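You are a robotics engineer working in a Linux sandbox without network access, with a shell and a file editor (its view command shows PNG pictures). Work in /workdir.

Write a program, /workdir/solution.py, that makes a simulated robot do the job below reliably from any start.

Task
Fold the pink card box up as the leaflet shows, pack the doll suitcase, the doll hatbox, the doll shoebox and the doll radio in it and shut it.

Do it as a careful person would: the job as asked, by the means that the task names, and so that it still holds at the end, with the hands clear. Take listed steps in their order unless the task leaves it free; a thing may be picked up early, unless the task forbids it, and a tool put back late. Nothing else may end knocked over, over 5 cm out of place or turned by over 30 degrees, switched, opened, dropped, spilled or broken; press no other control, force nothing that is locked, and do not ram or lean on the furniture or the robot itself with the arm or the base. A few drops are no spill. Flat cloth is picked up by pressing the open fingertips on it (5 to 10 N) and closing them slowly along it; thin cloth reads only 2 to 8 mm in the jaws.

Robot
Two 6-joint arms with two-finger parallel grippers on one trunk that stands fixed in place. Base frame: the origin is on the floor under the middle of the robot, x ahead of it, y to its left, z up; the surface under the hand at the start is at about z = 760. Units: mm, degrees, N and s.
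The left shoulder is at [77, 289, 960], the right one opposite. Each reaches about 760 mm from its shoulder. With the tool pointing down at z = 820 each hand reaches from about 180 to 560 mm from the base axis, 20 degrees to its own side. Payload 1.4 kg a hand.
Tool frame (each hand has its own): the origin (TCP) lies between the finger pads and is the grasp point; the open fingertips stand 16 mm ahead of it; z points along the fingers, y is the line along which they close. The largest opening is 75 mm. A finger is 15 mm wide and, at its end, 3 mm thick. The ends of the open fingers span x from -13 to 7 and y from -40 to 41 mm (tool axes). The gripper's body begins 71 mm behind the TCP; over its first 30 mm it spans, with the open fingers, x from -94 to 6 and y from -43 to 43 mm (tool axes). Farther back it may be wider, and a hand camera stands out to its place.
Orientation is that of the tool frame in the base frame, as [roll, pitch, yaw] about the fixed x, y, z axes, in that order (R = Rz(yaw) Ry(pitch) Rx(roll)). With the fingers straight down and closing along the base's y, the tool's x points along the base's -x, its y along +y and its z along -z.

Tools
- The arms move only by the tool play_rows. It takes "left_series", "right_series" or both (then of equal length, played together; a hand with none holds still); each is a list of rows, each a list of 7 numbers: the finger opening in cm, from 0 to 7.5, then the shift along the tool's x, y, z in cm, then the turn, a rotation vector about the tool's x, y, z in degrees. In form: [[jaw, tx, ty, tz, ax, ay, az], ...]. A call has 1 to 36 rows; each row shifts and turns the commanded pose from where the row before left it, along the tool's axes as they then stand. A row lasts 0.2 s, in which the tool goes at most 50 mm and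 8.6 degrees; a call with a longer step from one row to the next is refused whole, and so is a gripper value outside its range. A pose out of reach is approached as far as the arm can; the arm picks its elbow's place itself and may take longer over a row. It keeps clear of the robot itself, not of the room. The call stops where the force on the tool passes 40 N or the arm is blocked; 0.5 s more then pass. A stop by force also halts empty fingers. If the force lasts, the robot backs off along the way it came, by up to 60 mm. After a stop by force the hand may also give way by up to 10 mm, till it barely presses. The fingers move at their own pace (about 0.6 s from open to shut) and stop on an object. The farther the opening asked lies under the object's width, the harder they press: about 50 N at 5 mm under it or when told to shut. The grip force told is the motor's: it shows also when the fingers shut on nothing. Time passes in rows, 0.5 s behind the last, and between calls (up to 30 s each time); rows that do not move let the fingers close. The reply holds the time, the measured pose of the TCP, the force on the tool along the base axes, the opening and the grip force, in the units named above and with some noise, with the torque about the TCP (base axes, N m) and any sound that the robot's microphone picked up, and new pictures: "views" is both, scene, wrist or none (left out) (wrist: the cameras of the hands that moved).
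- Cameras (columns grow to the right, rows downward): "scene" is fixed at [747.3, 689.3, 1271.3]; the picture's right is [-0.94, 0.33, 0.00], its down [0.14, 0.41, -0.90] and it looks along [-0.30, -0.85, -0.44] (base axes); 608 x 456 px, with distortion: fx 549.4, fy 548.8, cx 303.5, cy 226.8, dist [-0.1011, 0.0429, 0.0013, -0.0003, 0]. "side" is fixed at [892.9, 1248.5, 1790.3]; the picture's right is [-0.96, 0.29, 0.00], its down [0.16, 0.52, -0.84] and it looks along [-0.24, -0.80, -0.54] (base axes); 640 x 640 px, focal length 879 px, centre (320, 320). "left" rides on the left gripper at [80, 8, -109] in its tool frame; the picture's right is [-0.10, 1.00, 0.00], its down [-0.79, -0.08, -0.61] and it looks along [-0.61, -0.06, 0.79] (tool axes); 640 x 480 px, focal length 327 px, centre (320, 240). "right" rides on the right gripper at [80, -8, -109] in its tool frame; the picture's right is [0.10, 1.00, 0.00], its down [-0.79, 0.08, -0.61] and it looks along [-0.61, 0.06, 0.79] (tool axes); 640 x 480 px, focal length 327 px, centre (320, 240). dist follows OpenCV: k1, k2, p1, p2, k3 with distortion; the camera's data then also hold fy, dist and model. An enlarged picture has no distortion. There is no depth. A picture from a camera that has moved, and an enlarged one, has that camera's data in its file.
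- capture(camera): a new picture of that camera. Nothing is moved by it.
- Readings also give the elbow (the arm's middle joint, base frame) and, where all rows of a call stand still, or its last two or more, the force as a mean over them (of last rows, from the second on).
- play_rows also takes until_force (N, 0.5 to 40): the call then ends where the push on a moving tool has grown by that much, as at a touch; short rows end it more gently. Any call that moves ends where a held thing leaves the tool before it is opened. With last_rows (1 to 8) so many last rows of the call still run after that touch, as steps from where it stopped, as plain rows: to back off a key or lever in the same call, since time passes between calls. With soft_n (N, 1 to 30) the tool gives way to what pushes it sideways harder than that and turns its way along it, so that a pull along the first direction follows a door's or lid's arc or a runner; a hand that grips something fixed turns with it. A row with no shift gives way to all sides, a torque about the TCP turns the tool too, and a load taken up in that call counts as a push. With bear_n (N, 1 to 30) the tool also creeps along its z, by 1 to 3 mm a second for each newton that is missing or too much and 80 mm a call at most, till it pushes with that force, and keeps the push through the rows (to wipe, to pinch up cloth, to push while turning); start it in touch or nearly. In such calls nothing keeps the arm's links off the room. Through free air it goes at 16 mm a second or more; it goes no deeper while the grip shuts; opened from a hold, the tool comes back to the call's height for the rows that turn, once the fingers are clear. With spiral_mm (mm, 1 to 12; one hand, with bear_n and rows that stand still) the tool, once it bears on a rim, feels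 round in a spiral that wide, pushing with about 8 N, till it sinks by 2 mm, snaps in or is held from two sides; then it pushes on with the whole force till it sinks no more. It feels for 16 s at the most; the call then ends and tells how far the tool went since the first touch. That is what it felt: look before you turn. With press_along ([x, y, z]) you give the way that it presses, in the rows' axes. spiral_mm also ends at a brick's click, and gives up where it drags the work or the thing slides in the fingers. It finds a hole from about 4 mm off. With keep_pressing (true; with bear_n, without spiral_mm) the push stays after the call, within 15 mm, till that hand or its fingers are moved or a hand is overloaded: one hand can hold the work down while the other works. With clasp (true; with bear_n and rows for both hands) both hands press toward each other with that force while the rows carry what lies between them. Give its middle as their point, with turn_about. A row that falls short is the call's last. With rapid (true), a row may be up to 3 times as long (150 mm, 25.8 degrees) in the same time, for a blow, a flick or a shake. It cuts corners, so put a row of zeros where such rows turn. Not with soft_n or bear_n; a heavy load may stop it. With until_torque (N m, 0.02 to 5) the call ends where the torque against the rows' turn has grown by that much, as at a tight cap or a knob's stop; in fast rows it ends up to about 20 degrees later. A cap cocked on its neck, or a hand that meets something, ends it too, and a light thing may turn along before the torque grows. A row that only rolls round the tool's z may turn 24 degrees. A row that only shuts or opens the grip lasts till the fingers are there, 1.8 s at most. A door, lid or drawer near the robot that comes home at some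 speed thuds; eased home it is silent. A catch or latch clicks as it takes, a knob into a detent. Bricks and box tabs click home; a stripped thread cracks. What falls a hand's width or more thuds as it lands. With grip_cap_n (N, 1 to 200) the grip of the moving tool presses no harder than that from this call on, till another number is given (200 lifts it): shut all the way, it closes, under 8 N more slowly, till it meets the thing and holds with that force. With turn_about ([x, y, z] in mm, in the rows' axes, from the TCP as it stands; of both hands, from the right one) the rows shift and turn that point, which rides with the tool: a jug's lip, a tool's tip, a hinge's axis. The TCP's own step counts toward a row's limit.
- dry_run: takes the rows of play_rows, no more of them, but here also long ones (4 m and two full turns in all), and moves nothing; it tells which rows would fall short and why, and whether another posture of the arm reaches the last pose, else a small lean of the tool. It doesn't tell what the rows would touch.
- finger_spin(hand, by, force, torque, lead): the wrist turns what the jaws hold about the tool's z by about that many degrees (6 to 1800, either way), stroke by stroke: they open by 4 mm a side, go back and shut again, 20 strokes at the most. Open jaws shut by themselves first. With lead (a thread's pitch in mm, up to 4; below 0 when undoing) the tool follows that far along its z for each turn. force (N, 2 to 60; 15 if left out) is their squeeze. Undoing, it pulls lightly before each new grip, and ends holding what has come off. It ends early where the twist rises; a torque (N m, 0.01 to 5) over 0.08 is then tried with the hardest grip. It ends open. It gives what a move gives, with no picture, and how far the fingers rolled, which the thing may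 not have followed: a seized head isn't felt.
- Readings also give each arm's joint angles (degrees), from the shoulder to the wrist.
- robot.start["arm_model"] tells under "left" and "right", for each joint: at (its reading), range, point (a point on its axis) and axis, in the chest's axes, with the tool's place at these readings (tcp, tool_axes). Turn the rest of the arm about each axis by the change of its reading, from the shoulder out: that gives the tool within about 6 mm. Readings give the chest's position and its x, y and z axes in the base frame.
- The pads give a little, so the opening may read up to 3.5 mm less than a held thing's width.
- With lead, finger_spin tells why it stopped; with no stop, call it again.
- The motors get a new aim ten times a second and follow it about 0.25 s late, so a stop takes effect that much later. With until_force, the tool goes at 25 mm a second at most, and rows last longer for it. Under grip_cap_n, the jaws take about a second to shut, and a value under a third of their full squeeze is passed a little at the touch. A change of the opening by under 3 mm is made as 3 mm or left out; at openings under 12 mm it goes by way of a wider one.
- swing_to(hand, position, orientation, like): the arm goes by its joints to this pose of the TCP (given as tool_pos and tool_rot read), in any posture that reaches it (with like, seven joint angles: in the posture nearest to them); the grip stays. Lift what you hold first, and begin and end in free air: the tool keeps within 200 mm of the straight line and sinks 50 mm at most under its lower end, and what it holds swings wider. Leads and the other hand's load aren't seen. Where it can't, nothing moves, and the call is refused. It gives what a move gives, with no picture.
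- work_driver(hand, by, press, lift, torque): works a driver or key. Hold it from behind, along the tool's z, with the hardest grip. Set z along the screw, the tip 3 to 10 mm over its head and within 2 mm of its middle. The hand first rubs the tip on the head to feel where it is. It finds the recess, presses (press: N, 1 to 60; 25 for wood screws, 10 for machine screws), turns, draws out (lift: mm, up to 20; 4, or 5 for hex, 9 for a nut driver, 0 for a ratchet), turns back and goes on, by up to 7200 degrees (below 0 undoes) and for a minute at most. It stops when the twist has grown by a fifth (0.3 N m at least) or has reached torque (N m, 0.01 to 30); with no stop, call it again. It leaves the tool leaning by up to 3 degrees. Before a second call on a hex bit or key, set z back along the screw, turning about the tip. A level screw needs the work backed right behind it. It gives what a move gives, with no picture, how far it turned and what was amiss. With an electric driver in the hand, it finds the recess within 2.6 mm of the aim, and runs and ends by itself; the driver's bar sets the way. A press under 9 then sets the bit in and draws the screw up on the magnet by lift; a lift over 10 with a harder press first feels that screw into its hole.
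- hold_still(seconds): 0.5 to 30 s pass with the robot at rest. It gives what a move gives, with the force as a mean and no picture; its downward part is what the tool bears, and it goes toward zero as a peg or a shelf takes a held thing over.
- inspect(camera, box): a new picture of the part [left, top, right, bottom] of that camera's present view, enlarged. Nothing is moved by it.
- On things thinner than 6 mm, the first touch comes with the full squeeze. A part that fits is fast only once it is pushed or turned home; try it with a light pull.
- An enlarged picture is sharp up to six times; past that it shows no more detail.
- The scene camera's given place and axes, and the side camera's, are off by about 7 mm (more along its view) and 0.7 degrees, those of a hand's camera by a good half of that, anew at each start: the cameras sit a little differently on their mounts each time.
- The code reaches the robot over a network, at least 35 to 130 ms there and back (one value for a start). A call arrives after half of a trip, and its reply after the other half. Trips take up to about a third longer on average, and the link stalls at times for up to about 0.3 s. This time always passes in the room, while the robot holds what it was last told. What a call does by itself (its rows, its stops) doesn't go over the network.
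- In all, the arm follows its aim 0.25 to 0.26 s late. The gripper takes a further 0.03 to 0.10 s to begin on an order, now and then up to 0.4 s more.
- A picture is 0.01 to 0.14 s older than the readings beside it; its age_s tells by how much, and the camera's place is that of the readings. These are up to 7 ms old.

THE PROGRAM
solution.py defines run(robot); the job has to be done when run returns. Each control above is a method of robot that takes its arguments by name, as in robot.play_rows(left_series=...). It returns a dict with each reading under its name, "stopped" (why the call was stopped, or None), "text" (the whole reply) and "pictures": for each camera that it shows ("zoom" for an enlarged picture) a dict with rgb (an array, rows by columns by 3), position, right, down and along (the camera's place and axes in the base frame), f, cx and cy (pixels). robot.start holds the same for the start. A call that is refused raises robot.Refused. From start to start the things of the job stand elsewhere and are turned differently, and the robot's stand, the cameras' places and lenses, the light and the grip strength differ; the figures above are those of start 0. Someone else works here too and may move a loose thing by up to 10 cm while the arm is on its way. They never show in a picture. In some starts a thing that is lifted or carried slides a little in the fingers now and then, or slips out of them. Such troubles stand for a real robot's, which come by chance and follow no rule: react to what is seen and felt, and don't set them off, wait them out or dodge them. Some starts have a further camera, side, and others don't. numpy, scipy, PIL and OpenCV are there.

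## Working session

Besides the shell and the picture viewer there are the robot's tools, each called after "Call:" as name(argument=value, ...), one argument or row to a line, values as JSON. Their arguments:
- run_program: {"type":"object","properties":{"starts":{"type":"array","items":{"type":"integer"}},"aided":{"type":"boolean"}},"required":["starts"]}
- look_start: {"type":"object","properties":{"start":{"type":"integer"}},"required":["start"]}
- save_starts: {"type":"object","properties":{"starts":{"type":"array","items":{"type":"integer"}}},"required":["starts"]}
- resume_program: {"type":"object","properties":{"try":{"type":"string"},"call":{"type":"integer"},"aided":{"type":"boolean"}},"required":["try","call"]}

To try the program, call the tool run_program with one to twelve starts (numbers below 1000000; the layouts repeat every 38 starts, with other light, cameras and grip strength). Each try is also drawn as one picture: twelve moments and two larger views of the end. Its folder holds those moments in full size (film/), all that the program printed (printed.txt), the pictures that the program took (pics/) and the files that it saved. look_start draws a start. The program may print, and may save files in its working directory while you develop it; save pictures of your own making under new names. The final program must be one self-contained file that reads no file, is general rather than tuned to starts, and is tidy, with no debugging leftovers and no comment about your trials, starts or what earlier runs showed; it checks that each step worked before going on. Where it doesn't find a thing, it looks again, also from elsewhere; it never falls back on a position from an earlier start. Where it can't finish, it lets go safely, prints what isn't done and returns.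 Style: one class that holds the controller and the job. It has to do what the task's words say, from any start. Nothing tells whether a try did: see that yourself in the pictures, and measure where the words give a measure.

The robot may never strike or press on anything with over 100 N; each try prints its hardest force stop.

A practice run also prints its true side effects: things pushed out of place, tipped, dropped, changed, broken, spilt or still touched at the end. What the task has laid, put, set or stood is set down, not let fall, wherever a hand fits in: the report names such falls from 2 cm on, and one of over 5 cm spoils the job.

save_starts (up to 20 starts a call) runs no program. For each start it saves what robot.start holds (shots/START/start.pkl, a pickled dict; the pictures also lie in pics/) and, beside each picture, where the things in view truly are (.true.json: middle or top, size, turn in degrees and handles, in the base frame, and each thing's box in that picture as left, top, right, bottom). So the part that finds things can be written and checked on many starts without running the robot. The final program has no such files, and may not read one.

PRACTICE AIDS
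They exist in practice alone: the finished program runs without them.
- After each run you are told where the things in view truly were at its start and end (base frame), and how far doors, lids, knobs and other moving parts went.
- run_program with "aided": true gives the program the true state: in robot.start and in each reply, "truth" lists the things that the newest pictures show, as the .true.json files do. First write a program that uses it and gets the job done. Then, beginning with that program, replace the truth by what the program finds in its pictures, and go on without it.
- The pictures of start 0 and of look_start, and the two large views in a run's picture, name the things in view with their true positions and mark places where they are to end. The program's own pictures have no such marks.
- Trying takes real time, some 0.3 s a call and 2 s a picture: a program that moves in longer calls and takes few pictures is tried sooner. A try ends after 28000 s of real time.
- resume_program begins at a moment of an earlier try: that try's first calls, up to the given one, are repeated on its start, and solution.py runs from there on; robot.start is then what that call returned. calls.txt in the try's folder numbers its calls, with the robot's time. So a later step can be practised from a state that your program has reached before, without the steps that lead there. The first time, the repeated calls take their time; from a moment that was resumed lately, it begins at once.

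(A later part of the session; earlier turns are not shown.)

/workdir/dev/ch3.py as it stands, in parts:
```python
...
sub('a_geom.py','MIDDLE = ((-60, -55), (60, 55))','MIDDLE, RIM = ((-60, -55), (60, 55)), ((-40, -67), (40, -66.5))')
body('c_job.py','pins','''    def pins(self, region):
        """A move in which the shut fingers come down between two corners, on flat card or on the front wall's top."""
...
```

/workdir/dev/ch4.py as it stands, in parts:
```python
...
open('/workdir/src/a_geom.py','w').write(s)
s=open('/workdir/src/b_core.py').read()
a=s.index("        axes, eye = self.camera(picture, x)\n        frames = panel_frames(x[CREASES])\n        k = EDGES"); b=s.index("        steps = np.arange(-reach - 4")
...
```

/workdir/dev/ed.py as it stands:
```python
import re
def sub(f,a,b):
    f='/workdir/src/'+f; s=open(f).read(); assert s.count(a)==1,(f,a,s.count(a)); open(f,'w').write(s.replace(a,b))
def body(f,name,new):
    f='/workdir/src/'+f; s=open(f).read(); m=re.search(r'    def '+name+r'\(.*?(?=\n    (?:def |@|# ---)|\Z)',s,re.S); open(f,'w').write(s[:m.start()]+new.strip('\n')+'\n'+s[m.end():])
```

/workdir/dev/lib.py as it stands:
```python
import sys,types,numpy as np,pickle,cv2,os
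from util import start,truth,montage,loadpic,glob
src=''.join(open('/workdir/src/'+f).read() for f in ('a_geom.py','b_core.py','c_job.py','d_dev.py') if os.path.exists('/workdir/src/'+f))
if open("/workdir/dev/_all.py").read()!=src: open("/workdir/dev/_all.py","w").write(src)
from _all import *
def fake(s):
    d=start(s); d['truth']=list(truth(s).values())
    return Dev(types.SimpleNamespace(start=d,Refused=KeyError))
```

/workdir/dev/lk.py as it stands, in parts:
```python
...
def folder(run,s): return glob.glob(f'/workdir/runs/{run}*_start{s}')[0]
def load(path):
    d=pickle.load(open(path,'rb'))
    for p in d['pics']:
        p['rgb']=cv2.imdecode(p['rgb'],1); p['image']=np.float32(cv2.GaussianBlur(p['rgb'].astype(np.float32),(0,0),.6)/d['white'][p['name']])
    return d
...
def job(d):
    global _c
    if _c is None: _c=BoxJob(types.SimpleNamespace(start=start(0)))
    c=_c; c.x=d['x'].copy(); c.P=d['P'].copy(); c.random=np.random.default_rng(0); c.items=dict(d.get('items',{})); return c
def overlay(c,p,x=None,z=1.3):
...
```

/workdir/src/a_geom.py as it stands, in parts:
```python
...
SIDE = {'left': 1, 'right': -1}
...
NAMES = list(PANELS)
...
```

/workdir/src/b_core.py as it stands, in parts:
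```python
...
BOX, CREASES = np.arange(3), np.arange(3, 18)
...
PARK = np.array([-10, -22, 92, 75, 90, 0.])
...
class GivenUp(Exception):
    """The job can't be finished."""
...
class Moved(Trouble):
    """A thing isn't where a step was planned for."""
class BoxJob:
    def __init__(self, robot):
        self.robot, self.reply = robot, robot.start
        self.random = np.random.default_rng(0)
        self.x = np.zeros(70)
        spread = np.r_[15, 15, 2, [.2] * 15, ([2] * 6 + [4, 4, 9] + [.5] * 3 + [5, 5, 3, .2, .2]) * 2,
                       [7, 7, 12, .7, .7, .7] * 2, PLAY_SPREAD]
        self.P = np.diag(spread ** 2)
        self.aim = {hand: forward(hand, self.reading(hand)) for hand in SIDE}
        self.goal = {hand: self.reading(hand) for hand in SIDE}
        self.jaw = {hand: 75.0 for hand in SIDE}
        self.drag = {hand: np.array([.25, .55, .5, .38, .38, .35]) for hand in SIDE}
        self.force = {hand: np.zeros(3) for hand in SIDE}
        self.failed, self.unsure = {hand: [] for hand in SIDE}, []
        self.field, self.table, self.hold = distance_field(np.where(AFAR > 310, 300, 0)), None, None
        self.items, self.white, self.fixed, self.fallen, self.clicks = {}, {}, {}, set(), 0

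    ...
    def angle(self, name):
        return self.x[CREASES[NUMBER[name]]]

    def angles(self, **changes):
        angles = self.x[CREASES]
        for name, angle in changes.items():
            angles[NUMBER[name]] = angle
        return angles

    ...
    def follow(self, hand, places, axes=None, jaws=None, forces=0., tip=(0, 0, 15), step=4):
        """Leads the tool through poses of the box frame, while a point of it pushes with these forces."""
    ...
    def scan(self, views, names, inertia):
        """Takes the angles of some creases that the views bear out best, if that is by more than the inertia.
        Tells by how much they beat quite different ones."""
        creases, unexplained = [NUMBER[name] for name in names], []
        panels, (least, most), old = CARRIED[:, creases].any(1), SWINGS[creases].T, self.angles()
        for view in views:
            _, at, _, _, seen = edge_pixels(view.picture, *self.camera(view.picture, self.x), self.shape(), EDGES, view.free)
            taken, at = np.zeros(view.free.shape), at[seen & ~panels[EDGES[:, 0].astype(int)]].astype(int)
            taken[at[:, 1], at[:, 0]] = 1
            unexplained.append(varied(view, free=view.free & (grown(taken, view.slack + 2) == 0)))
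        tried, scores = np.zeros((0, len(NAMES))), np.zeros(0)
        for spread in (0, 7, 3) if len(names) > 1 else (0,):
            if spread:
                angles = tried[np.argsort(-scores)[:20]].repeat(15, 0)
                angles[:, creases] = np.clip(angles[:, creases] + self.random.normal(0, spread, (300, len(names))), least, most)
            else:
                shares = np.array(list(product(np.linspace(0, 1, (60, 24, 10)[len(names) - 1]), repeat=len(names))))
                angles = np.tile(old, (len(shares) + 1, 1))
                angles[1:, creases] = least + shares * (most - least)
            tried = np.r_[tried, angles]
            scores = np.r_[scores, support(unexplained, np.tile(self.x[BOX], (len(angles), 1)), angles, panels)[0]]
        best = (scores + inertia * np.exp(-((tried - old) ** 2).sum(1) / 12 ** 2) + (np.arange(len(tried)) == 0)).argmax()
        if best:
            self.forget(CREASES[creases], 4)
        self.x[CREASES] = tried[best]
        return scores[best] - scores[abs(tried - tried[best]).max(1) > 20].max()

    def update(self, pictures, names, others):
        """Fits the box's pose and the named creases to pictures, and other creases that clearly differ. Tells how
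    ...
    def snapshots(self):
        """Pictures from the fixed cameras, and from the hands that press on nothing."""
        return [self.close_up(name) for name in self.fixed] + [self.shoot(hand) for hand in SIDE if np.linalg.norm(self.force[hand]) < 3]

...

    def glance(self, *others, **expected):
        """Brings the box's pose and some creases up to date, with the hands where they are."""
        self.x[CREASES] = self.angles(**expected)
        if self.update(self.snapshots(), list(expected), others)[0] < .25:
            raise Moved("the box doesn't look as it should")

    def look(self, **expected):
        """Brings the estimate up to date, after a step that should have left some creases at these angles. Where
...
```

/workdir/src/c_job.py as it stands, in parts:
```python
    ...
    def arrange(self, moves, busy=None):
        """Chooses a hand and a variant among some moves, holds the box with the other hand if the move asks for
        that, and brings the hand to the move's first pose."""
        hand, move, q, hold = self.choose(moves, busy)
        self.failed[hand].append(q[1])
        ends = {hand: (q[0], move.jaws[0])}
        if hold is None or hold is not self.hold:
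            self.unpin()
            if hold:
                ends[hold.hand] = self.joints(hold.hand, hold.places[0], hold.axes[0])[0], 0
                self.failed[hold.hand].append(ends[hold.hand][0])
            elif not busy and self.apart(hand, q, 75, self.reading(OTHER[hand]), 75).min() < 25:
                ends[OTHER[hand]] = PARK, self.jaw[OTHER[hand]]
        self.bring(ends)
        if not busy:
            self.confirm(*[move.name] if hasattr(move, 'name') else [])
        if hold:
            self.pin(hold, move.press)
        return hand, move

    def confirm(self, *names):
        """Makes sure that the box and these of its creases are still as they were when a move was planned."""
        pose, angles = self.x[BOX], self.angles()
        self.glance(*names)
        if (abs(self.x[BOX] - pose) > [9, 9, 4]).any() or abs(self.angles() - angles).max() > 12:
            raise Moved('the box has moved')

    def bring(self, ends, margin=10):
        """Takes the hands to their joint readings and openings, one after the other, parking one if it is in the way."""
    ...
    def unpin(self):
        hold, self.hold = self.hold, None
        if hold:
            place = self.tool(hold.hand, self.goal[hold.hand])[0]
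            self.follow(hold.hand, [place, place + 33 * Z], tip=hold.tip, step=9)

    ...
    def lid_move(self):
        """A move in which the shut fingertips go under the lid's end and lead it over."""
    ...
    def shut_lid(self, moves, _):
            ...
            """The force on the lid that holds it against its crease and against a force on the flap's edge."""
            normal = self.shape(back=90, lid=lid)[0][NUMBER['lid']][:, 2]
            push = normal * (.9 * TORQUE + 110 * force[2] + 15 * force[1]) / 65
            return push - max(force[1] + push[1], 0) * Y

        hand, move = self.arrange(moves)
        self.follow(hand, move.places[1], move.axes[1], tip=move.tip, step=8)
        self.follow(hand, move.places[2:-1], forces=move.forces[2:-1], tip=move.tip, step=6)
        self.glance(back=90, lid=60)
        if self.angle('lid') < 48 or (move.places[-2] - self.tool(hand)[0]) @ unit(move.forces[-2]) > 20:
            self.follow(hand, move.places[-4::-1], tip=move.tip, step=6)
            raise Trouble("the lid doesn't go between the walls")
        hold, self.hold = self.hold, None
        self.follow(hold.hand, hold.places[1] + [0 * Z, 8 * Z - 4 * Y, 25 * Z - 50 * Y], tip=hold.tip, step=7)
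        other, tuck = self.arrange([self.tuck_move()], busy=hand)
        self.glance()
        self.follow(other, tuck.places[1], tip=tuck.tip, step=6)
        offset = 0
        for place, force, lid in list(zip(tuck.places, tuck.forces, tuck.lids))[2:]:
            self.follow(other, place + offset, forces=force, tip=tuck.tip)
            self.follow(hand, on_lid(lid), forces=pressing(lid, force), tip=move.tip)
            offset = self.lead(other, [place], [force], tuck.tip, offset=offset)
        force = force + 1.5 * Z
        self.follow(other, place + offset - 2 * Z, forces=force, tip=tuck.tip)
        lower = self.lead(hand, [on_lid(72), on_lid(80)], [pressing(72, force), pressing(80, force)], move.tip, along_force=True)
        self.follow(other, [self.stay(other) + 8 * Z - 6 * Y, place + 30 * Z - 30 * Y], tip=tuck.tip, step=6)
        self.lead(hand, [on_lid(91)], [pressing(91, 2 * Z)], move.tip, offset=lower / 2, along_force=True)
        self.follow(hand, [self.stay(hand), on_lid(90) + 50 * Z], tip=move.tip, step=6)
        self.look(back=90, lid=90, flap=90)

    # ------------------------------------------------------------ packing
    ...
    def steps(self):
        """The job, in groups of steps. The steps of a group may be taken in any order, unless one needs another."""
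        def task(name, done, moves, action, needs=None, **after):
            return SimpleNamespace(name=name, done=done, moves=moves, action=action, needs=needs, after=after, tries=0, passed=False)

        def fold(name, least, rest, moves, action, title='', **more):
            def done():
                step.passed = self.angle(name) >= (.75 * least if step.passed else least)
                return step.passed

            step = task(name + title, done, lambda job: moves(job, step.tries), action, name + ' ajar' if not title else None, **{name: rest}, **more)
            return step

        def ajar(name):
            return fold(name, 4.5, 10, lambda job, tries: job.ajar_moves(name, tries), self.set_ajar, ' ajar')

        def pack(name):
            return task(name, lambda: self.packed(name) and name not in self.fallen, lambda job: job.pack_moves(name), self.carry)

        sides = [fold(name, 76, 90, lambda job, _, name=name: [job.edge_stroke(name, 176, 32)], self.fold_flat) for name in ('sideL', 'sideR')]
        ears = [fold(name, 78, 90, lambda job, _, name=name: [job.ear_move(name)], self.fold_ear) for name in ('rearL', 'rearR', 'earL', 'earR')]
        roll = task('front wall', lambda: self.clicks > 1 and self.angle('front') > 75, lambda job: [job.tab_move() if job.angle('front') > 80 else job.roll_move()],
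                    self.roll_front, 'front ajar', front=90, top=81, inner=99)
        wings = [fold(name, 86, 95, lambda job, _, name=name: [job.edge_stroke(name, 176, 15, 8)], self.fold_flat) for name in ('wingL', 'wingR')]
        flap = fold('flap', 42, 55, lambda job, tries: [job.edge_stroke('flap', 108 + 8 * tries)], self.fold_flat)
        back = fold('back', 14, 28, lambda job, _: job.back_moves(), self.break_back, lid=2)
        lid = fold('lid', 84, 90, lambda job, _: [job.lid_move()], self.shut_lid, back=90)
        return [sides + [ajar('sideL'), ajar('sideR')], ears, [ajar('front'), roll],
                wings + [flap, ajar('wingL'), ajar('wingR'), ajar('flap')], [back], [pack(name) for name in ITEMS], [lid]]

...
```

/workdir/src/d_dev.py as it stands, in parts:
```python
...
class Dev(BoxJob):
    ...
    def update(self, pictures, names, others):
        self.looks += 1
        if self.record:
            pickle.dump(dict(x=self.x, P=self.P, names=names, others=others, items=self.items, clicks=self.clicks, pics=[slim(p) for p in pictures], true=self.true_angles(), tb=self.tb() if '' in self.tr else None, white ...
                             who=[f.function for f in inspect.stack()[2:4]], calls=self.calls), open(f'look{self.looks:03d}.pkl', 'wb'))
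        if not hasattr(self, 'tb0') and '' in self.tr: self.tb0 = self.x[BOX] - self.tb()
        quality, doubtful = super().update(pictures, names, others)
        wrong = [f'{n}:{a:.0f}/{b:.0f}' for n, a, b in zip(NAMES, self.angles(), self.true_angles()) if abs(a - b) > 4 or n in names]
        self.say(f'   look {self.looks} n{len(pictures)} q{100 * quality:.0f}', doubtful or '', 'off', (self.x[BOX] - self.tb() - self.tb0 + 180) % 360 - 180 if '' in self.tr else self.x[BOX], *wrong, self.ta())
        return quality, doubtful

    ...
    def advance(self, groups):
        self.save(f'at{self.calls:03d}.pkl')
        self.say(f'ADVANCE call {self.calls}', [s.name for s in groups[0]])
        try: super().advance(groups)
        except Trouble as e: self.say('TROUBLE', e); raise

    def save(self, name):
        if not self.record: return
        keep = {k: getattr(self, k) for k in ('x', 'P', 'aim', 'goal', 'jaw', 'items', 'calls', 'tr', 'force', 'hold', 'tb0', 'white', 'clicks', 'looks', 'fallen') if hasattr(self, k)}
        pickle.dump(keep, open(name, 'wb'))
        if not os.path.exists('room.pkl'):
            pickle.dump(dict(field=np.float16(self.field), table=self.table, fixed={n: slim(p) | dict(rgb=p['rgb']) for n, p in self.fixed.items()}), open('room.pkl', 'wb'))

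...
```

```bash
cd /workdir/dev; python - <<'E'
from ed import *
sub('c_job.py',"self.confirm(*[move.name] if hasattr(move, 'name') else [])","self.confirm(*self.unsure)")
sub('c_job.py',"""        self.glance(back=90, lid=60)
""","""        self.x[CREASES] = self.angles(back=90, lid=61)
        self.glance('lid')
""")
sub('c_job.py',"""        hold, self.hold = self.hold, None
        self.follow(hold.hand, hold.places[1] + [0 * Z, 8""","""        hold, self.hold, self.x[CREASES] = self.hold, None, self.angles(lid=61)
        self.follow(hold.hand, hold.places[1] + [0 * Z, 8""")
sub('c_job.py',"""        self.glance()
        self.follow(other, tuck""","""        self.update(self.snapshots(), [], [])
        self.follow(other, tuck""")
sub('b_core.py','''    def glance(self, *others, **expected):
        """Brings the box's pose and some creases up to date, with the hands where they are."""
        self.x[CREASES] = self.angles(**expected)
        if self.update(self.snapshots(), list(expected), others)[0] < .25:''','''    def glance(self, *names):
        """Brings the box's pose and some creases up to date, with the hands where they are."""
        if self.update(self.snapshots(), [], names)[0] < .25:''')
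E
grep -n "glance(" ../src/*.py | cut -c1-150; cat > t73.py <<'E'
import os; os.environ['OMP_NUM_THREADS']=os.environ['OPENBLAS_NUM_THREADS']='1'
from lk import *
from multiprocessing import Pool
cv2.setNumThreads(1)
def one(a):
    f,side=a
    d=load(f); c=job(d); c.clicks=2; c.hold=None
    if d['true'][4]<40 or len(d['pics'])>8 or d['who'][0] in ('confirm',) or (d['who'][0]=='shut_lid' and d['true'][5]<70): return
    if not side: d['pics']=[p for p in d['pics'] if p['name']!='side']
    c.x[CREASES]=c.angles(back=90,lid=90,flap=90 if d['true'][5]>80 else c.angle('flap'))
    q,db=c.update(d['pics'],['back','lid'],['back','lid'])
    return f"{f[14:-4]} s{side} n{len(d['pics'])} q{q:.2f} {db} est {c.x[CREASES][4:6].round()} true {d['true'][4:7].round()} m {c.margins['back']:.0f} {c.margins['lid']:.0f}"
F=[f for s in (1,25,33,4) for f in sorted(glob.glob(folder('076',s)+'/look*.pkl'))[-75:]]
with Pool(2) as p: R=p.map(one,[(f,0) for f in F],1)
print('\n'.join(r for r in R if r))
E
python t73.py
```

```text
../src/b_core.py:815:    def glance(self, *names):
../src/c_job.py:136:        self.glance(*names)
../src/c_job.py:424:            self.glance(front=85)
../src/c_job.py:540:        self.glance('lid')
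076_start1/look058 s0 n3 q0.49 [] est [67. 38.] true [68. 37. 46.] m 247 146
076_start1/look060 s0 n3 q0.44 [] est [69. 33.] true [68. 35. 46.] m 103 52
076_start1/look062 s0 n3 q0.51 [] est [46. 30.] true [48. 28. 46.] m 161 109
076_start1/look064 s0 n3 q0.45 [] est [45. 31.] true [47. 28. 46.] m 64 46
076_start1/look067 s0 n3 q0.43 [] est [66. 49.] true [74. 42. 46.] m 150 79
076_start1/look068 s0 n3 q0.42 [] est [66. 49.] true [73. 42. 46.] m 154 104
076_start1/look070 s0 n3 q0.51 [] est [65. 40.] true [49. 42. 46.] m 141 83
076_start1/look073 s0 n2 q0.46 [] est [78. 55.] true [75. 58. 50.] m 76 58
076_start1/look075 s0 n2 q0.29 ['lid'] est [23. 74.] true [42. 36. 69.] m 31 33
076_start1/look078 s0 n3 q0.49 [] est [70. 45.] true [72. 46. 52.] m 158 118
076_start1/look079 s0 n3 q0.52 [] est [45. 39.] true [73. 34. 52.] m 241 177
076_start1/look080 s0 n3 q0.49 [] est [43. 41.] true [49. 34. 52.] m 165 111
076_start1/look082 s0 n3 q0.43 [] est [45. 38.] true [48. 34. 52.] m 144 101
076_start1/look083 s0 n6 q0.48 [] est [45. 38.] true [48. 34. 52.] m 499 395
076_start1/look088 s0 n3 q0.40 [] est [70. 44.] true [70. 43. 52.] m 161 109
076_start1/look090 s0 n3 q0.44 [] est [51. 49.] true [50. 50. 61.] m 164 112
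076_start1/look091 s0 n6 q0.12 [] est [83. 94.] true [44. 34. 53.] m 195 218
076_start1/look094 s0 n3 q0.34 [] est [46. 31.] true [44. 34. 53.] m 116 90
076_start1/look095 s0 n6 q0.34 [] est [44. 34.] true [44. 34. 53.] m 400 312
076_start1/look098 s0 n3 q0.41 [] est [71. 45.] true [72. 44. 53.] m 187 113
076_start1/look100 s0 n3 q0.45 [] est [45. 40.] true [49. 35. 53.] m 179 140
076_start1/look101 s0 n6 q0.48 [] est [45. 39.] true [49. 35. 53.] m 535 391
076_start1/look104 s0 n3 q0.42 [] est [70. 44.] true [71. 43. 53.] m 164 118
076_start1/look106 s0 n3 q0.47 [] est [45. 39.] true [49. 34. 53.] m 198 149
076_start1/look108 s0 n3 q0.39 [] est [47. 35.] true [48. 34. 53.] m 44 38
076_start1/look112 s0 n3 q0.29 [] est [65. 38.] true [64. 42. 52.] m 191 174
076_start1/look114 s0 n3 q0.38 [] est [53. 28.] true [50. 35. 53.] m 162 114
076_start1/look115 s0 n6 q0.46 [] est [50. 33.] true [50. 35. 53.] m 433 301
076_start1/look119 s0 n3 q0.40 [] est [69. 49.] true [72. 46. 53.] m 201 93
076_start1/look121 s0 n3 q0.45 [] est [36. 41.] true [43. 33. 54.] m 150 101
076_start1/look124 s0 n3 q0.39 [] est [70. 42.] true [70. 44. 53.] m 185 116
076_start1/look125 s0 n6 q0.27 [] est [44. 42.] true [49. 35. 53.] m 147 197
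076_start1/look130 s0 n3 q0.40 [] est [65. 44.] true [67. 43. 51.] m 158 133
076_start1/look131 s0 n6 q0.25 [] est [64. 45.] true [49. 35. 51.] m 32 113
076_start25/look052 s0 n3 q0.50 [] est [84. 96.] true [88. 95. 84.] m 240 145
076_start25/look053 s0 n4 q0.51 [] est [84. 96.] true [88. 95. 84.] m 299 166
076_start33/look064 s0 n2 q0.36 [] est [89. 89.] true [91. 62. 32.] m 57 10
076_start33/look065 s0 n5 q0.15 [] est [87. 93.] true [91. 34. 32.] m 111 97
076_start33/look068 s0 n2 q0.42 [] est [50. 34.] true [49. 34. 32.] m 85 66
076_start33/look069 s0 n5 q0.44 [] est [62. 14.] true [49. 34. 32.] m 353 290
076_start4/look081 s0 n3 q0.27 [] est [85. 95.] true [88. 93. 87.] m 210 126
076_start4/look082 s0 n6 q0.20 [] est [85. 95.] true [88. 93. 87.] m 355 187
076_start4/look085 s0 n3 q0.51 [] est [87. 93.] true [88. 93. 87.] m 151 44
076_start4/look086 s0 n6 q0.29 [] est [87. 93.] true [88. 93. 87.] m 407 138
076_start4/look089 s0 n3 q0.51 ['back', 'lid'] est [90. 91.] true [88. 93. 87.] m 98 65
076_start4/look090 s0 n6 q0.29 [] est [102.  78.] true [88. 93. 87.] m 183 236
076_start4/look093 s0 n3 q0.51 ['back', 'lid'] est [92. 89.] true [88. 93. 87.] m 84 68
```

```bash
cd /workdir/dev; sed -n '/def steer/,/def prods/p' ../src/c_job.py | grep -v '^$'; sed -n '/def upright/,/def touching/p' ../src/c_job.py | grep -v '^$'
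```

```text
    def steer(self, hand, move, keys):
        """Follows some of a move's poses one by one, and learns how much of its forces the card really takes."""
        forces, share = move.forces, 1
        for k in keys:
            self.follow(hand, move.places[k], move.axes[k], move.jaws[k], share * forces[k], step=5)
            (place, axes), (goal, goal_axes) = self.tool(hand), self.tool(hand, self.goal[hand])
            aside, aside_axes = self.tool(hand, self.goal[hand] + self.push(hand, self.goal[hand], forces[k]))
            ahead, given = (forces[k] @ (p + a @ TIP - goal - goal_axes @ TIP) for p, a in ((place, axes), (aside, aside_axes)))
            share = np.clip(share - .8 * ahead / given, .5, 1.7)
            self.trace('share', share)
    def roll_move(self):
        """A move in which one fingertip stands the front wall up and rolls its top and the inner wall over the
        ears, while the other finger comes down outside the front wall. A wall that has been rolled before is
        stood up by the outer finger. A key holds the inner fingertip's y and z, the opening, the lean, three creases
        and the force along y and z."""
        axes, side, merit = self.upright(-Y, (-3, 3), 25)
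        keys, bends = [], (self.angle('top'), self.angle('inner'))
        curl, steep = sum(bends), np.interp(sum(bends), [55, 100], [40, 20])
        slope = np.array([cos(steep), sin(steep)])
        for a in np.linspace(min(self.angle('front') + .5 * curl * (curl < 30), 50), 88, 6):
            force = np.interp(a, [15, 45], [5.5, 2]), np.interp(a, [15, 45, 88], [1.5, .6, 0])
            if curl < 30:
                keys.append((-75.5 - 101.4 * cos(a), max(101.4 * sin(a) - np.interp(a, [40, 88], [13, 22]), 2), 0, 12, a, 0, 0, *force))
            elif curl < 55:
                keys.append((*self.on_panel('inner', -152, 2, front=a)[1:], 0, 12, a, *bends, *force))
            else:
                keys.append((*75 * slope + [-73 - 52 * cos(a), 48 * sin(a) - 5], 75, steep, a, *bends, 4, 0))
        for least, room, lean in ((25, -20, 14), (45, 0, 16), (65, 15, 18), (85, 18, 20), (105, 12, 20), (118, 2, 14)):
            a = np.clip(curl, least, 118)
            top = min(a - 12, 90)
            _, y, z = self.on_panel('inner', -154.4, 2 * (a < 90), front=90, top=top, inner=a - top)
            keys.append((y, z, max(y + 73 + room, 0) / cos(lean), lean, 90, top, a - top, 5 * max(cos(a), 0), -np.interp(a, [85, 118], [5.5, 8]) * sin(a)))
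            if curl >= 55 and least < 80:
                keys[-1] = (*52 * slope + [-73, 44], 52, steep, 90, *bends, 4, 0)
        y, z, *rest = keys[0]
        keys = np.array([(y - 14, z + 35 + 15 * (curl > 30), *rest), (y - 14, z, *rest), *keys, (-39, 22, 34, 4, 90, 90, 48, 2, -8),
                         (-39, 5, 34, 0, 90, 90, 56, 2, -7), (-39, 75, 34, 0, 90, 90, 90, 0, 0)])
        axes = about(X, keys[:, 3]) @ axes[:, None]
        tips = foremost(axes[:, -1], -Z)[:, None] - np.multiply.outer(np.outer(side, keys[:, 2] / 2), Y)
        shift = self.random.uniform(-45, 45, len(axes))
        places = np.c_[0 * keys[:, 0], keys[:, :2]] + np.outer(shift, X)[:, None] - apply(axes, tips)
        return SimpleNamespace(places=places, axes=axes, jaws=keys[:, 2], merit=1.5 * merit - .05 * abs(shift), touch=('table',),
                               shapes=[self.shape(front=a, top=b, inner=c) for a, b, c in keys[:, 4:7]], skip=('front', 'top', 'inner'),
                               forces=np.c_[0 * keys[:, 0], keys[:, 7:]], seat=places[:, -1] - [0, 11.5, 75], loads={12: -8 * Z, -2: -25 * Z},
                               region=((-70, 25 if curl >= 55 else 5), (70, 60)), press=-22 * Z)
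    def roll_front(self, moves, _):
        """Rolls the front wall over the ears and seats its tabs."""
        hand, move = self.arrange(moves)
        if hasattr(move, 'forces'):
            self.follow(hand, move.places[1], move.axes[1], step=7)
            self.follow(hand, move.places[2:8], move.axes[2:8], move.jaws[2:8], move.forces[2:8], step=6)
            self.glance(front=85)
            if self.angle('front') < 55:
                raise Trouble("the front wall didn't come up")
            self.steer(hand, move, range(8, 13))
            self.follow(hand, move.places[13:16], move.axes[13:16], move.jaws[13:16], move.forces[13:16])
        self.seat_tabs(hand, move.seat)
    def seat_tabs(self, hand, seat):
        """Pinches the inner wall against the front wall and draws it down with a light grip, until its tabs click.
        At the seat the fingertips would stand on the table between the two."""
        for height in (14, 8, 18, 12):
            self.follow(hand, seat + [0, 8, height])
            self.trace('pinch', self.clamp(hand, 0))
            if self.opening(hand) < 11.3:
                break
            self.clamp(hand, self.opening(hand) + 18)
        for grip in (12, 12, 15, 10):
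            if self.clicks > 1 or not 6 < self.clamp(hand, 0) < 13:
                break
            self.clamp(hand, 0, grip)
            with suppress(Stopped):
                self.follow(hand, [self.stay(hand)] * 3, forces=np.outer([-8, -16, -25], Z))
            self.follow(hand, self.stay(hand))
            if self.clicks < 2:
                self.clamp(hand, 15)
                self.lead(hand, [seat + 20 * Z], [0 * Z], TIP)
        self.clamp(hand, self.opening(hand) + 19)
        self.follow(hand, seat + [[0, 2, 16], [0, 0, 70]], step=6)
        self.look(**dict(front=90, top=81, inner=99, earL=90, earR=90, sideL=91, sideR=91) if self.clicks > 1 else dict(front=55, top=55, inner=62))
    def tab_move(self):
        """A move in which the fingers come down on both sides of the rolled front wall."""
        axes, _, merit = self.upright(-Y, (-3, 3), 30)
        shift = self.random.uniform(-40, 40, len(axes))
        seats = np.outer(shift, X) - 67.5 * Y - apply(axes, foremost(axes, -Z))
        return SimpleNamespace(places=seats[:, None] + [[0, 8, 80], [0, 8, 6]], axes=axes[:, None], jaws=[36, 36], shapes=[self.shape()] * 2,
                               seat=seats, loads={1: -23 * Z}, merit=merit - .05 * abs(shift), touch=('base',), skip=('front', 'top', 'inner', 'earL', 'earR'))
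    def prods(self, direction, least, best, count=4000):
    def upright(self, across, lean, pitch=35, count=1500):
        """Tool axes whose fingers close along a level direction and lean toward it, and the finger on that side."""
        side = self.random.choice([-1., 1.], count)
        y = np.outer(side, across)
        pitches = self.random.uniform(-pitch, pitch, count)
        axes = about(np.cross(Z, across), self.random.uniform(*lean, count)) @ about(across, pitches) @ \
            np.stack([np.cross(y, -Z), y, 0 * y - Z], -1)
        return axes, side, -.1 * abs(pitches)
    def edge_stroke(self, name, top, press=0, back=30):
        """A move in which the outer finger's pad leads a panel's free edge from the table up and over. Then it goes back
        beyond the upright; from 27 mm on, the inner finger draws the panel with it."""
        (_, point, axis, *_), (length, along, region) = PANELS[name], STROKES[name]
        out, angles = np.cross(Z, axis), np.r_[0, 0, np.linspace(np.clip(self.angle(name), 8, 60), 78, 6), 90, 103, 120, 135, 150, 176]
        angles = np.r_[angles[angles < top - 4], top]
        axes, side, merit = self.upright(out, (4, 8))
        jaws = np.interp(angles, [45, 90], [60, 30])
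        tips = foremost(axes, -Z)[:, None] + np.multiply.outer(np.outer(side, jaws / 2), Y)
        shift = self.random.uniform(*along, len(axes))
        radial, normal = (np.outer(f(angles), out) + np.outer(g(angles), Z) for f, g in ((cos, sin), (sin, lambda a: -cos(a))))
        path = point + 1.5 * normal + radial * np.where(angles < 82, length, length - 11)[:, None] \
            - np.outer(np.where(angles < 82, np.minimum(length * sin(angles), 7 + angles / 10), 0), Z + .1 * out)
        path[:2] += [5 * out + 30 * Z, 5 * out]
        return SimpleNamespace(places=path + np.outer(shift, abs(axis))[:, None] - apply(axes[:, None], tips), axes=axes[:, None],
                               jaws=jaws, tips=tips, shapes=[self.shape()] * 2 + [self.shape(**{name: a}) for a in angles[2:]],
                               merit=merit - .03 * abs(shift - np.mean(along)), touch=('table', PANELS[name][0], 'base'),
                               skip=[other for other in NAMES if name in carriers(other)], angles=angles[2:], out=out, length=length,
                               name=name, region=region, press=TORQUE / length * out - 24 * Z, squash=press, back=back,
                               loads={1: -2.1 * TORQUE / length * out, 4: -2 * TORQUE / length * out, -1: -.8 * press * Z})
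    def lift_edge(self, hand, move):
        """Lifts a panel that lies flat by the friction of a fingertip on its edge."""
        out, tip, length, angle, force = move.out, move.tips[0], move.length, 0, np.linalg.norm(move.loads[1])
        self.follow(hand, move.places[1] - [0 * Z, Z], move.axes[1], forces=[0 * Z, -2.5 * Z], tip=tip, step=5)
        self.follow(hand, self.stay(hand), forces=-force * out - 2 * Z, tip=tip)
        start, hinge = self.stay(hand), self.point(hand, tip) - length * out
        for goal in range(12, 80, 9):
            ahead, along, normal = about(np.cross(out, Z), np.array([goal, angle + 4, angle + 94])) @ out
            self.follow(hand, start + length * (ahead - out), forces=TORQUE / length * min(angle / 14 + .5, 1) * normal - force * along, tip=tip, step=2)
            spoke = self.point(hand, tip) - hinge
            angle = atan2(spoke[2], spoke @ out)
            if angle > 34 or spoke @ along < length - 12:
                break
        self.follow(hand, [self.stay(hand) + 6 * Z, move.places[0] + 20 * Z + 4 * out], move.axes[1], tip=tip, step=6)
    def squash(self, hand, move):
        """Presses a panel that leans inward as far down as it goes, by force and not by way."""
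        tip, axes = move.tips[-1], move.axes[-1]
        for share in (.3, .5, .75, 1, 1, 1):
            spoke = self.point(hand, tip) - PANELS[move.name][1]
            angle = 90 + atan2(-spoke @ move.out, spoke[2])
            spot = self.point(hand, tip) + (move.length - 14 - np.hypot(spoke @ move.out, spoke[2])) * (cos(angle) * move.out + sin(angle) * Z)
            slant = min(angle + 20, 170)
            self.follow(hand, spot - axes @ tip, axes, forces=max(share * move.squash, 8) * (cos(slant) * Z - sin(slant) * move.out), tip=tip)
            if angle > 168:
                break
    def fold_flat(self, moves, _):
        """Pushes a panel that is ajar up and over, and lets it come back."""
        hand, move = self.arrange(moves)
        force, tip = TORQUE / move.length, move.tips[6]
        self.follow(hand, move.places[1] - [0 * Z, Z], move.axes[1], forces=[0 * Z, -Z], tip=tip, step=6)
        inward = force * np.interp(move.angles, [15, 45, 80, 135], [2.1, 1.8, 1.1, 1])
        upward = force * np.interp(move.angles, [0, 15, 40, 90, 135], [0, .45, .4, 0, -1.3])
        forces, rest = np.outer(upward, Z) - np.outer(inward, move.out), self.angle(move.name)
        if rest > 30:
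            forces *= np.clip((move.angles - rest) / (.6 * rest + 30), .1, 1)[:, None]
        if move.squash:
            self.follow(hand, move.places[2:11], jaws=move.jaws[2:11], forces=forces[:9], tip=tip, step=3)
            with suppress(Stopped):
                self.squash(hand, move)
        else:
            self.follow(hand, move.places[2:6], jaws=move.jaws[2:6], forces=forces[:4], tip=tip, step=3)
            self.lead(hand, move.places[6:], .7 * forces[4:], tip, move.jaws[6:])
        clear = move.places[8] + move.back * move.out
        self.follow(hand, [*move.places[:7:-1], clear, clear + 30 * Z], move.axes[1], tip=tip, step=7)
        self.look(**{move.name: 90 if move.squash else 55})
    def lead(self, hand, places, forces, tip, jaws=None, offset=0, along_force=False):
        """Leads the tool through places against a load that is only roughly known. Gives the offset that it took."""
        axes = self.tool(hand, self.goal[hand])[1]
        for k, (place, force) in enumerate(zip(places, forces)):
            for _ in range(3):
                self.follow(hand, place + offset, jaws=None if jaws is None else jaws[k], forces=force, tip=tip, step=3)
                miss = place + axes @ tip - self.point(hand, tip)
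                if along_force:
                    miss = unit(force) * (miss @ unit(force))
                self.trace('miss', miss)
                offset = offset + .8 * np.clip(miss, -10, 10)
                if np.linalg.norm(miss) < (3 if k == len(places) - 1 else 8):
                    break
        return offset
    def grip(self, name, shapes, slant=55, opening=36, pivot=False, count=2500, **more):
        """A move in which the fingers come over a wall's edge, take it by its faces and go with it through these shapes.
        With pivot, the wall may do some of its turning between the pads."""
        (ends, inward), k, side = GRIPS[name], NUMBER[name], self.random.choice([-1., 1.], count)
        slants, share = self.random.uniform(-slant, slant, count), self.random.random(count)
        y, z = np.outer(side, Z), apply(about(Z, slants), inward)
        axes, shapes = np.stack([np.cross(y, z), y, z], -1), [self.shape()] * 2 + shapes
        turns, shifts = np.array([s[0][k] for s in shapes]), np.array([s[1][k] for s in shapes])
        places = (ends[0] + np.outer(share, np.subtract(ends[1], ends[0])))[:, None] - np.eye(len(shapes))[0, :, None] * 45 * z[:, None]
        slip = pivot * self.random.random(count)
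        swings = turn(np.multiply.outer(-slip, turn_of(turns @ turns[0].T))) @ turns if pivot else turns
        return SimpleNamespace(places=apply(turns, places) + shifts, axes=swings @ axes[:, None], shapes=shapes,
                               jaws=[opening] * 2 + [3] * (len(shapes) - 2), merit=-.06 * abs(slants) - 2 * abs(share - .5) - 3 * slip,
                               touch=(), skip=(name, 'top', 'inner', 'earL', 'earR') if name == 'front' else (name,), **more)
    def take(self, hand, move, force=200):
        self.follow(hand, move.places[1], move.axes[1], step=7)
        return self.clamp(hand, 0, force)
    def let_go(self, hand, opening=36, way=45):
        place, axes = self.tool(hand, self.goal[hand])
        self.clamp(hand, opening)
        self.follow(hand, place - way * axes[:, 2], step=8)
    def ajar_moves(self, name, tries):
        """Moves that bend a crease of flat card: the rest of the blank is tipped up by a wall that stands while
        the panel is held down, or a fingertip lifts the panel's edge."""
        (region, walls), top, moves = TIPPING[name], min(46 + 6 * tries, 64), []
        shapes = [self.shape(name, **{name: a}) for a in np.linspace(0, top, 5)[1:]]
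        for move in [self.grip(wall, shapes, 45) for wall in walls if self.angle(wall) > 70]:
            lever = np.linalg.norm(move.places[:, 3] - move.places[:, 2], axis=1) / np.radians(top / 4)
            moves.append(varied(move, name=name, region=region, press=-22 * Z, action=self.tip, lever=lever,
                                merit=move.merit - .15 * np.maximum(min(100, lever.max()) - lever, 0)))
        if name in STROKES and (name.startswith('side') or tries > 1):
            move = self.edge_stroke(name, 45)
            push = -min(3 + .4 * tries, 4) * TORQUE / move.length * move.out
            moves.append(varied(move, action=self.lift_edge, merit=move.merit - 12, loads={1: push, -1: push}, press=move.press - 3 * Z))
        return moves
    def tip(self, hand, move):
        self.take(hand, move)
        self.follow(hand, move.places[2:], move.axes[2:], forces=(.5 + TORQUE / move.lever) * unit(np.diff(move.places[1:], axis=0)), step=6)
        self.follow(hand, move.places[-2:0:-1], move.axes[-2:0:-1], step=8)
        self.let_go(hand)
        self.unpin()
    def set_ajar(self, moves, _):
        """Bends a panel's crease so far that it stays off the table."""
        hand, move = self.arrange(moves)
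        move.action(hand, move)
        self.look(**{move.name: 10})
    def touching(self, name, spots, shapes, axes, side=0):
```

```bash
cd /workdir/dev; python - <<'E'
from lib import *
T=[]
for f in glob.glob('/workdir/runs/0[67]*/look*.pkl'):
    d=pickle.load(open(f,'rb')); T.append(d['true'])
T=np.array(T)
for k,n in enumerate(NAMES): print(n,np.percentile(T[:,k],[0,99,99.7,100]).round(),end='; ')
E
```

```text
base [0. 0. 0. 0.]; front [-0. 90. 90. 91.]; top [-0. 81. 82. 90.]; inner [ -0. 109. 113. 113.]; back [-33.  91.  91.  91.]; lid [-1. 93. 93. 95.]; flap [-69.  87.  87.  87.]; sideR [ 0. 92. 92. 92.]; earR [-43.  97. 100. 169.]; rearR [-43. 101. 101. 103.]; wingR [-0. 96. 96. 97.]; sideL [ 0. 92. 92. 93.]; earL [-42.  99.  99. 168.]; rearL [-42.  95.  95. 103.]; wingL [ -0. 101. 101. 101.]; 
```

```bash
cd /workdir/dev; python - <<'E'
from ed import *
sub('c_job.py',"""            self.glance(front=85)
""","""            self.x[CREASES] = self.angles(front=85)
            self.update(self.snapshots(), ['front'], [])
""")
sub('c_job.py',"""        self.glance('lid')
        if self.angle('lid') < 48 or (""","""        quality, _ = self.update(self.snapshots(), [], ['lid'])
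        if quality < .2 or self.angle('lid') < 48 or (""")
body('c_job.py','confirm','''
    def confirm(self, *names):
        """Makes sure that the box and these of its creases are still as they were when a move was planned."""
        pose, angles = self.x[BOX], self.angles()
        quality, _ = self.update(self.snapshots(), [], names)
        if quality < .25 or (abs(self.x[BOX] - pose) > [9, 9, 4]).any() or abs(self.angles() - angles).max() > 12:
            raise Moved("the box isn't as it was")
''')
body('b_core.py','glance','')
sub('b_core.py',"""SWINGS[creases].T, self.angles()
""","""SWINGS[creases].T, self.angles()
        most = np.where([name in self.bent for name in names], most, 30)
""")
sub('b_core.py',"self.failed, self.unsure = {hand: [] for hand in SIDE}, []","self.failed, self.unsure, self.bent = {hand: [] for hand in SIDE}, [], set()")
sub('c_job.py',"""        self.failed[hand].append(q[1])
        ends =""","""        self.failed[hand].append(q[1])
        self.bent.update(self.unsure)
        ends =""")
sub('c_job.py',"""        lid = fold('lid', 84, 90, lambda job, _: [job.lid_move()], self.shut_lid, back=90)
""","""        lid = task('lid', lambda: self.angle('back') + self.angle('lid') > 173, lambda job: [job.lid_move()], self.shut_lid, back=90, lid=90)
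""")
sub('c_job.py',"""        self.look(back=90, lid=90, flap=90)
""","""        self.look(back=88, lid=93, flap=88)
        self.bring({hand: (PARK, 75) for hand in SIDE})
        self.look(back=self.angle('back'), lid=self.angle('lid'))
""")
sub('d_dev.py',"'clicks', 'looks', 'fallen')","'clicks', 'looks', 'fallen', 'bent')")
sub('d_dev.py',"clicks=self.clicks, pics=","clicks=self.clicks, bent=self.bent, pics=")
sub('d_dev.py',"""        self.save(f'at{self.calls:03d}.pkl')
""","""        self.save(f'at{self.calls:03d}.pkl')
        if self.reply['t'] > 2100: raise GivenUp('DEV TIME')
""")
E
sed -i "s/c.items=dict(d.get('items',{})); return c/c.items=dict(d.get('items',{})); c.bent=set(d.get('bent',NAMES)); return c/" lk.py
cat off.py; cat offall.sh; cat offsum.py; grep -n -A3 "def vantage" ../src/b_core.py | head -3; grep -n -B3 "def look(" ../src/b_core.py
```

```text
"""offline dry run: ideal robot, no physics"""
from lib import *
import _all,sys,time,inspect,traceback
class Ideal:
    Refused=KeyError
    def __init__(s,st):
        s.start=st; s.q={h:np.array(st[h+'_joint angles'])[[0,1,3,4,5,6]] for h in SIDE}; s.w={h:75. for h in SIDE}; s.n=0; s.t=0; s.held={h:0 for h in SIDE}
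    def dry_run(s,**k): return {"text":"every row is in reach"}
    def play_rows(s,left_series=None,right_series=None,**k):
        r={'stopped':None,'text':''}; s.n+=1; s.t+=.6+.2*len(left_series or right_series)
        for h,rows in (('left',left_series),('right',right_series)):
            for row in rows or []:
                if row[0]*10>s.held[h]: s.held[h]=0
                s.w[h]=max(row[0]*10,s.held[h])
            s.q[h]=s.c.pending.get(h,s.c.goal[h])
            r[h+'_joint angles']=np.insert(s.q[h],2,0); r[h+'_grip_width']=s.w[h]; r[h+'_contact_force']=[0,0,0]
        return r
class Off(BoxJob):
    verbose=True
    def __init__(c,s):
        d=start(s); r=Ideal(d); super().__init__(r); r.c=c; c.s=s; c.log=[]
        t=truth(s)['pink card box']; c.x[BOX]=[*t['centre'][:2],t['yaw']]
        h,c.table,c.items=pickle.load(open(f'/workdir/dev/maps/{s}.pkl','rb')); c.field=distance_field(h); c.h=h
        c.t0=time.time()
    def say(c,*a):
        c.log.append(' '.join(map(str,a)))
        if c.verbose: print(*a,flush=True)
    def trace(c,*a):
        if a[0]=='STEP': c.step=a[1]
    def look_around(c):
        for h in SIDE: c.goal[h]=PARK; c.aim[h]=forward(h,PARK); c.robot.q[h]=PARK
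        c.reply=c.robot.play_rows(left_series=[[7.5,0,0,0,0,0,0]])
    def look(c,**e):
        c.x[CREASES]=c.angles(**e); c.robot.t+=1
        if e: c.say(f'  {c.step}', 'ok', c.last, f't={c.robot.t:.0f} real {time.time()-c.t0:.0f}')
        if 'inner' in e: c.clicks=2; c.x[CREASES]=c.angles(front=90,top=81,inner=99)
    def glance(c,*a,**e): c.x[CREASES]=c.angles(**e)
    def choose(c,moves,busy=None):
        r=super().choose(moves,busy); c.last=r[0]; return r
    def spot(c,*a,**k): return True
    pending={}
    def play(c,hand,goals,*a):
        c.pending={hand:np.reshape(goals,(-1,6))[-1]}; super().play(hand,goals,*a); c.pending={}
    def clamp(c,hand,jaw,force=200):
        f=inspect.stack()[1].frame.f_locals
        if jaw==0 and hasattr(f.get('move'),'width'): c.robot.held[hand]=f['move'].width
        return super().clamp(hand,jaw,force)
    def carry(c,moves,t):
        super().carry(moves,t); c.say('  carried',moves[0].item,c.last, f't={c.robot.t:.0f} real {time.time()-c.t0:.0f}')
    def slide(c,poses):
        c.say('  slide from',c.x[BOX],'to',poses[-1],'in',len(poses),f'real {time.time()-c.t0:.0f}'); super().slide(poses)
    def advance(c,groups):
        try: super().advance(groups)
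        except Trouble as e: c.say('  TROUBLE',[s.name for s in groups[0]],e); c.nt=getattr(c,'nt',0)+1
        if getattr(c,'nt',0)>2: raise GivenUp('too many troubles')
def setang(c,**k): c.x[CREASES]=c.angles(**k)
def why(c):
    """print why variants fail"""
    def options(hand, move, count):
        r=BoxJob.options(c,hand,move,count)
        q,room=c.joints(hand,move.places,move.axes); ok=np.nonzero(room.min(1)>5)[0][:60]
        print('  opt',hand,len(r[0]),'reach',(room.min(1)>5).sum(),'/',len(room), 'best',r[2][:1])
        if len(r[0])<12 and len(ok):
            for k,(jaw,shape) in enumerate(zip(move.jaws,move.shapes)):
                g=c.gaps(hand,q[ok,k],jaw,shape,skip=('arm',*move.skip))
                bad={n:(round(float(v.max()),1),round(float((v>(-3 if n in move.touch else 1.5)).mean()),2)) for n,v in g.items() if (v>(-3 if n in move.touch else 1.5)).mean()<.5}
                if bad: print('     key',k,bad)
        elif len(ok)==0: print('     room per key',room.max(0).round(0))
        return r
    c.options=options
def draw(c,extra=()):
    im=cv2.applyColorMap(np.uint8(np.clip(c.h/330,0,1)*255),cv2.COLORMAP_TURBO)[...,::-1].copy(); im[c.table>0]=90; im[:36,73:247]//=2
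    im=cv2.resize(im,None,fx=3,fy=3,interpolation=cv2.INTER_NEAREST)
    px=lambda p:np.int32(((p[...,:2]-CORNER[:2])/CELL*3+1)[...,::-1])
    for pose,col in [(c.x[BOX],(255,150,170)),*[(e,(0,255,0)) for e in extra]]:
        fr=c.shape()
        for k,n in enumerate(NAMES):
            o=PANELS[n][3]@fr[0][k][:,:2].T+fr[1][k]; cv2.polylines(im,[px(in_room(np.array([pose]),o)[0])],True,col,1)
    for n,p in c.items.items(): cv2.polylines(im,[px(item_points(n,p))],True,(255,255,0),1)
    for h in SIDE: cv2.circle(im,px(arm_foot(h)).tolist(),5,(255,0,0),-1)
    im=im[570:0:-1,780:90:-1].copy(); cv2.putText(im,str(c.s),(2,22),0,.8,(255,255,255)); return im
def real(run,s,call):
    '''an ideal robot in the state that a real run had'''
    f=glob.glob(f'/workdir/runs/{run}*_start{s}')[0]; c=Off(s%38)
    c.__dict__.update(pickle.load(open(f'{f}/at{call:03d}.pkl','rb'))); c.__dict__.update(pickle.load(open(f'{f}/room.pkl','rb'))); c.field=np.float32(c.field)
    c.h=(c.field==0).sum(2)*5.; c.h[:40]=0; c.robot.q=dict(c.goal); c.robot.w=dict(c.jaw); c.look_around=lambda:None
    c.reply=c.robot.play_rows(left_series=[[c.jaw['left']/10,0,0,0,0,0,0]]); return c
def whyway(c):
    def bring(ends,margin=10):
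        try: return BoxJob.bring(c,ends,margin)
        except Trouble:
            for h,(q,j) in ends.items():
                for tag,qq,jj in (('start',c.reading(h),c.jaw[h]),('end',q,j)):
                    g=c.gaps(h,qq,max(j,c.jaw[h])); print('   way',h,tag,qq.round(),{k:round(float(v)) for k,v in g.items() if v<15})
            raise
    c.bring=bring
if __name__=='__main__':
    for s in map(int,sys.argv[1:]):
        c=Off(s); print('== layout',s,c.x[BOX],flush=True)
        try: c.work()
        except Exception: print(traceback.format_exc()[-1200:])
        pickle.dump((c.x,c.items,c.log),open(f'/tmp/off{s}.pkl','wb'))
#!/bin/bash
export OMP_NUM_THREADS=1 OPENBLAS_NUM_THREADS=1
python -c "import lib"
for s in ${@:-$(seq 0 37)}; do echo $s; done | xargs -P2 -I{} sh -c 'python off.py {} > /tmp/off{}.txt 2>&1'
import re,sys
for s in (map(int,sys.argv[1:]) if sys.argv[1:] else range(38)):
    try: L=open(f'/tmp/off{s}.txt').read().split('\n')
    except: continue
    o=[]
    for l in L:
        w=l.split()
        if not w: continue
        if w[0]=='slide': x=f'>{w[w.index("in")+1]}'
        elif len(w)>1 and w[1]=='ok': x=w[0][:2]+w[0][-1]*(w[0][-1] in 'LR')
        elif w[0]=='carried': x='P'
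        elif w[0]=='TROUBLE': x='!'+l.split(']')[1][5:19].replace(' ','_')
        elif w[0]=='Traceback': x='CRASH'
        elif l.startswith('the box is'): x='DONE'
        else: continue
        if not o or x!=o[-1] or x[0] in 'P>': o.append(x)
    t=re.findall(r't=(\d+) real (\d+)','\n'.join(L))
    print(s,' '.join(o),t[-1] if t else '')
787:    def vantage(self, names, pictures):
788-        """A picture from a new place, where a free hand sees best how some creases stand."""
789-        panels = CARRIED[:, [NUMBER[name] for name in names]].any(1)
815-
816-
817-
818:    def look(self, **expected):
```

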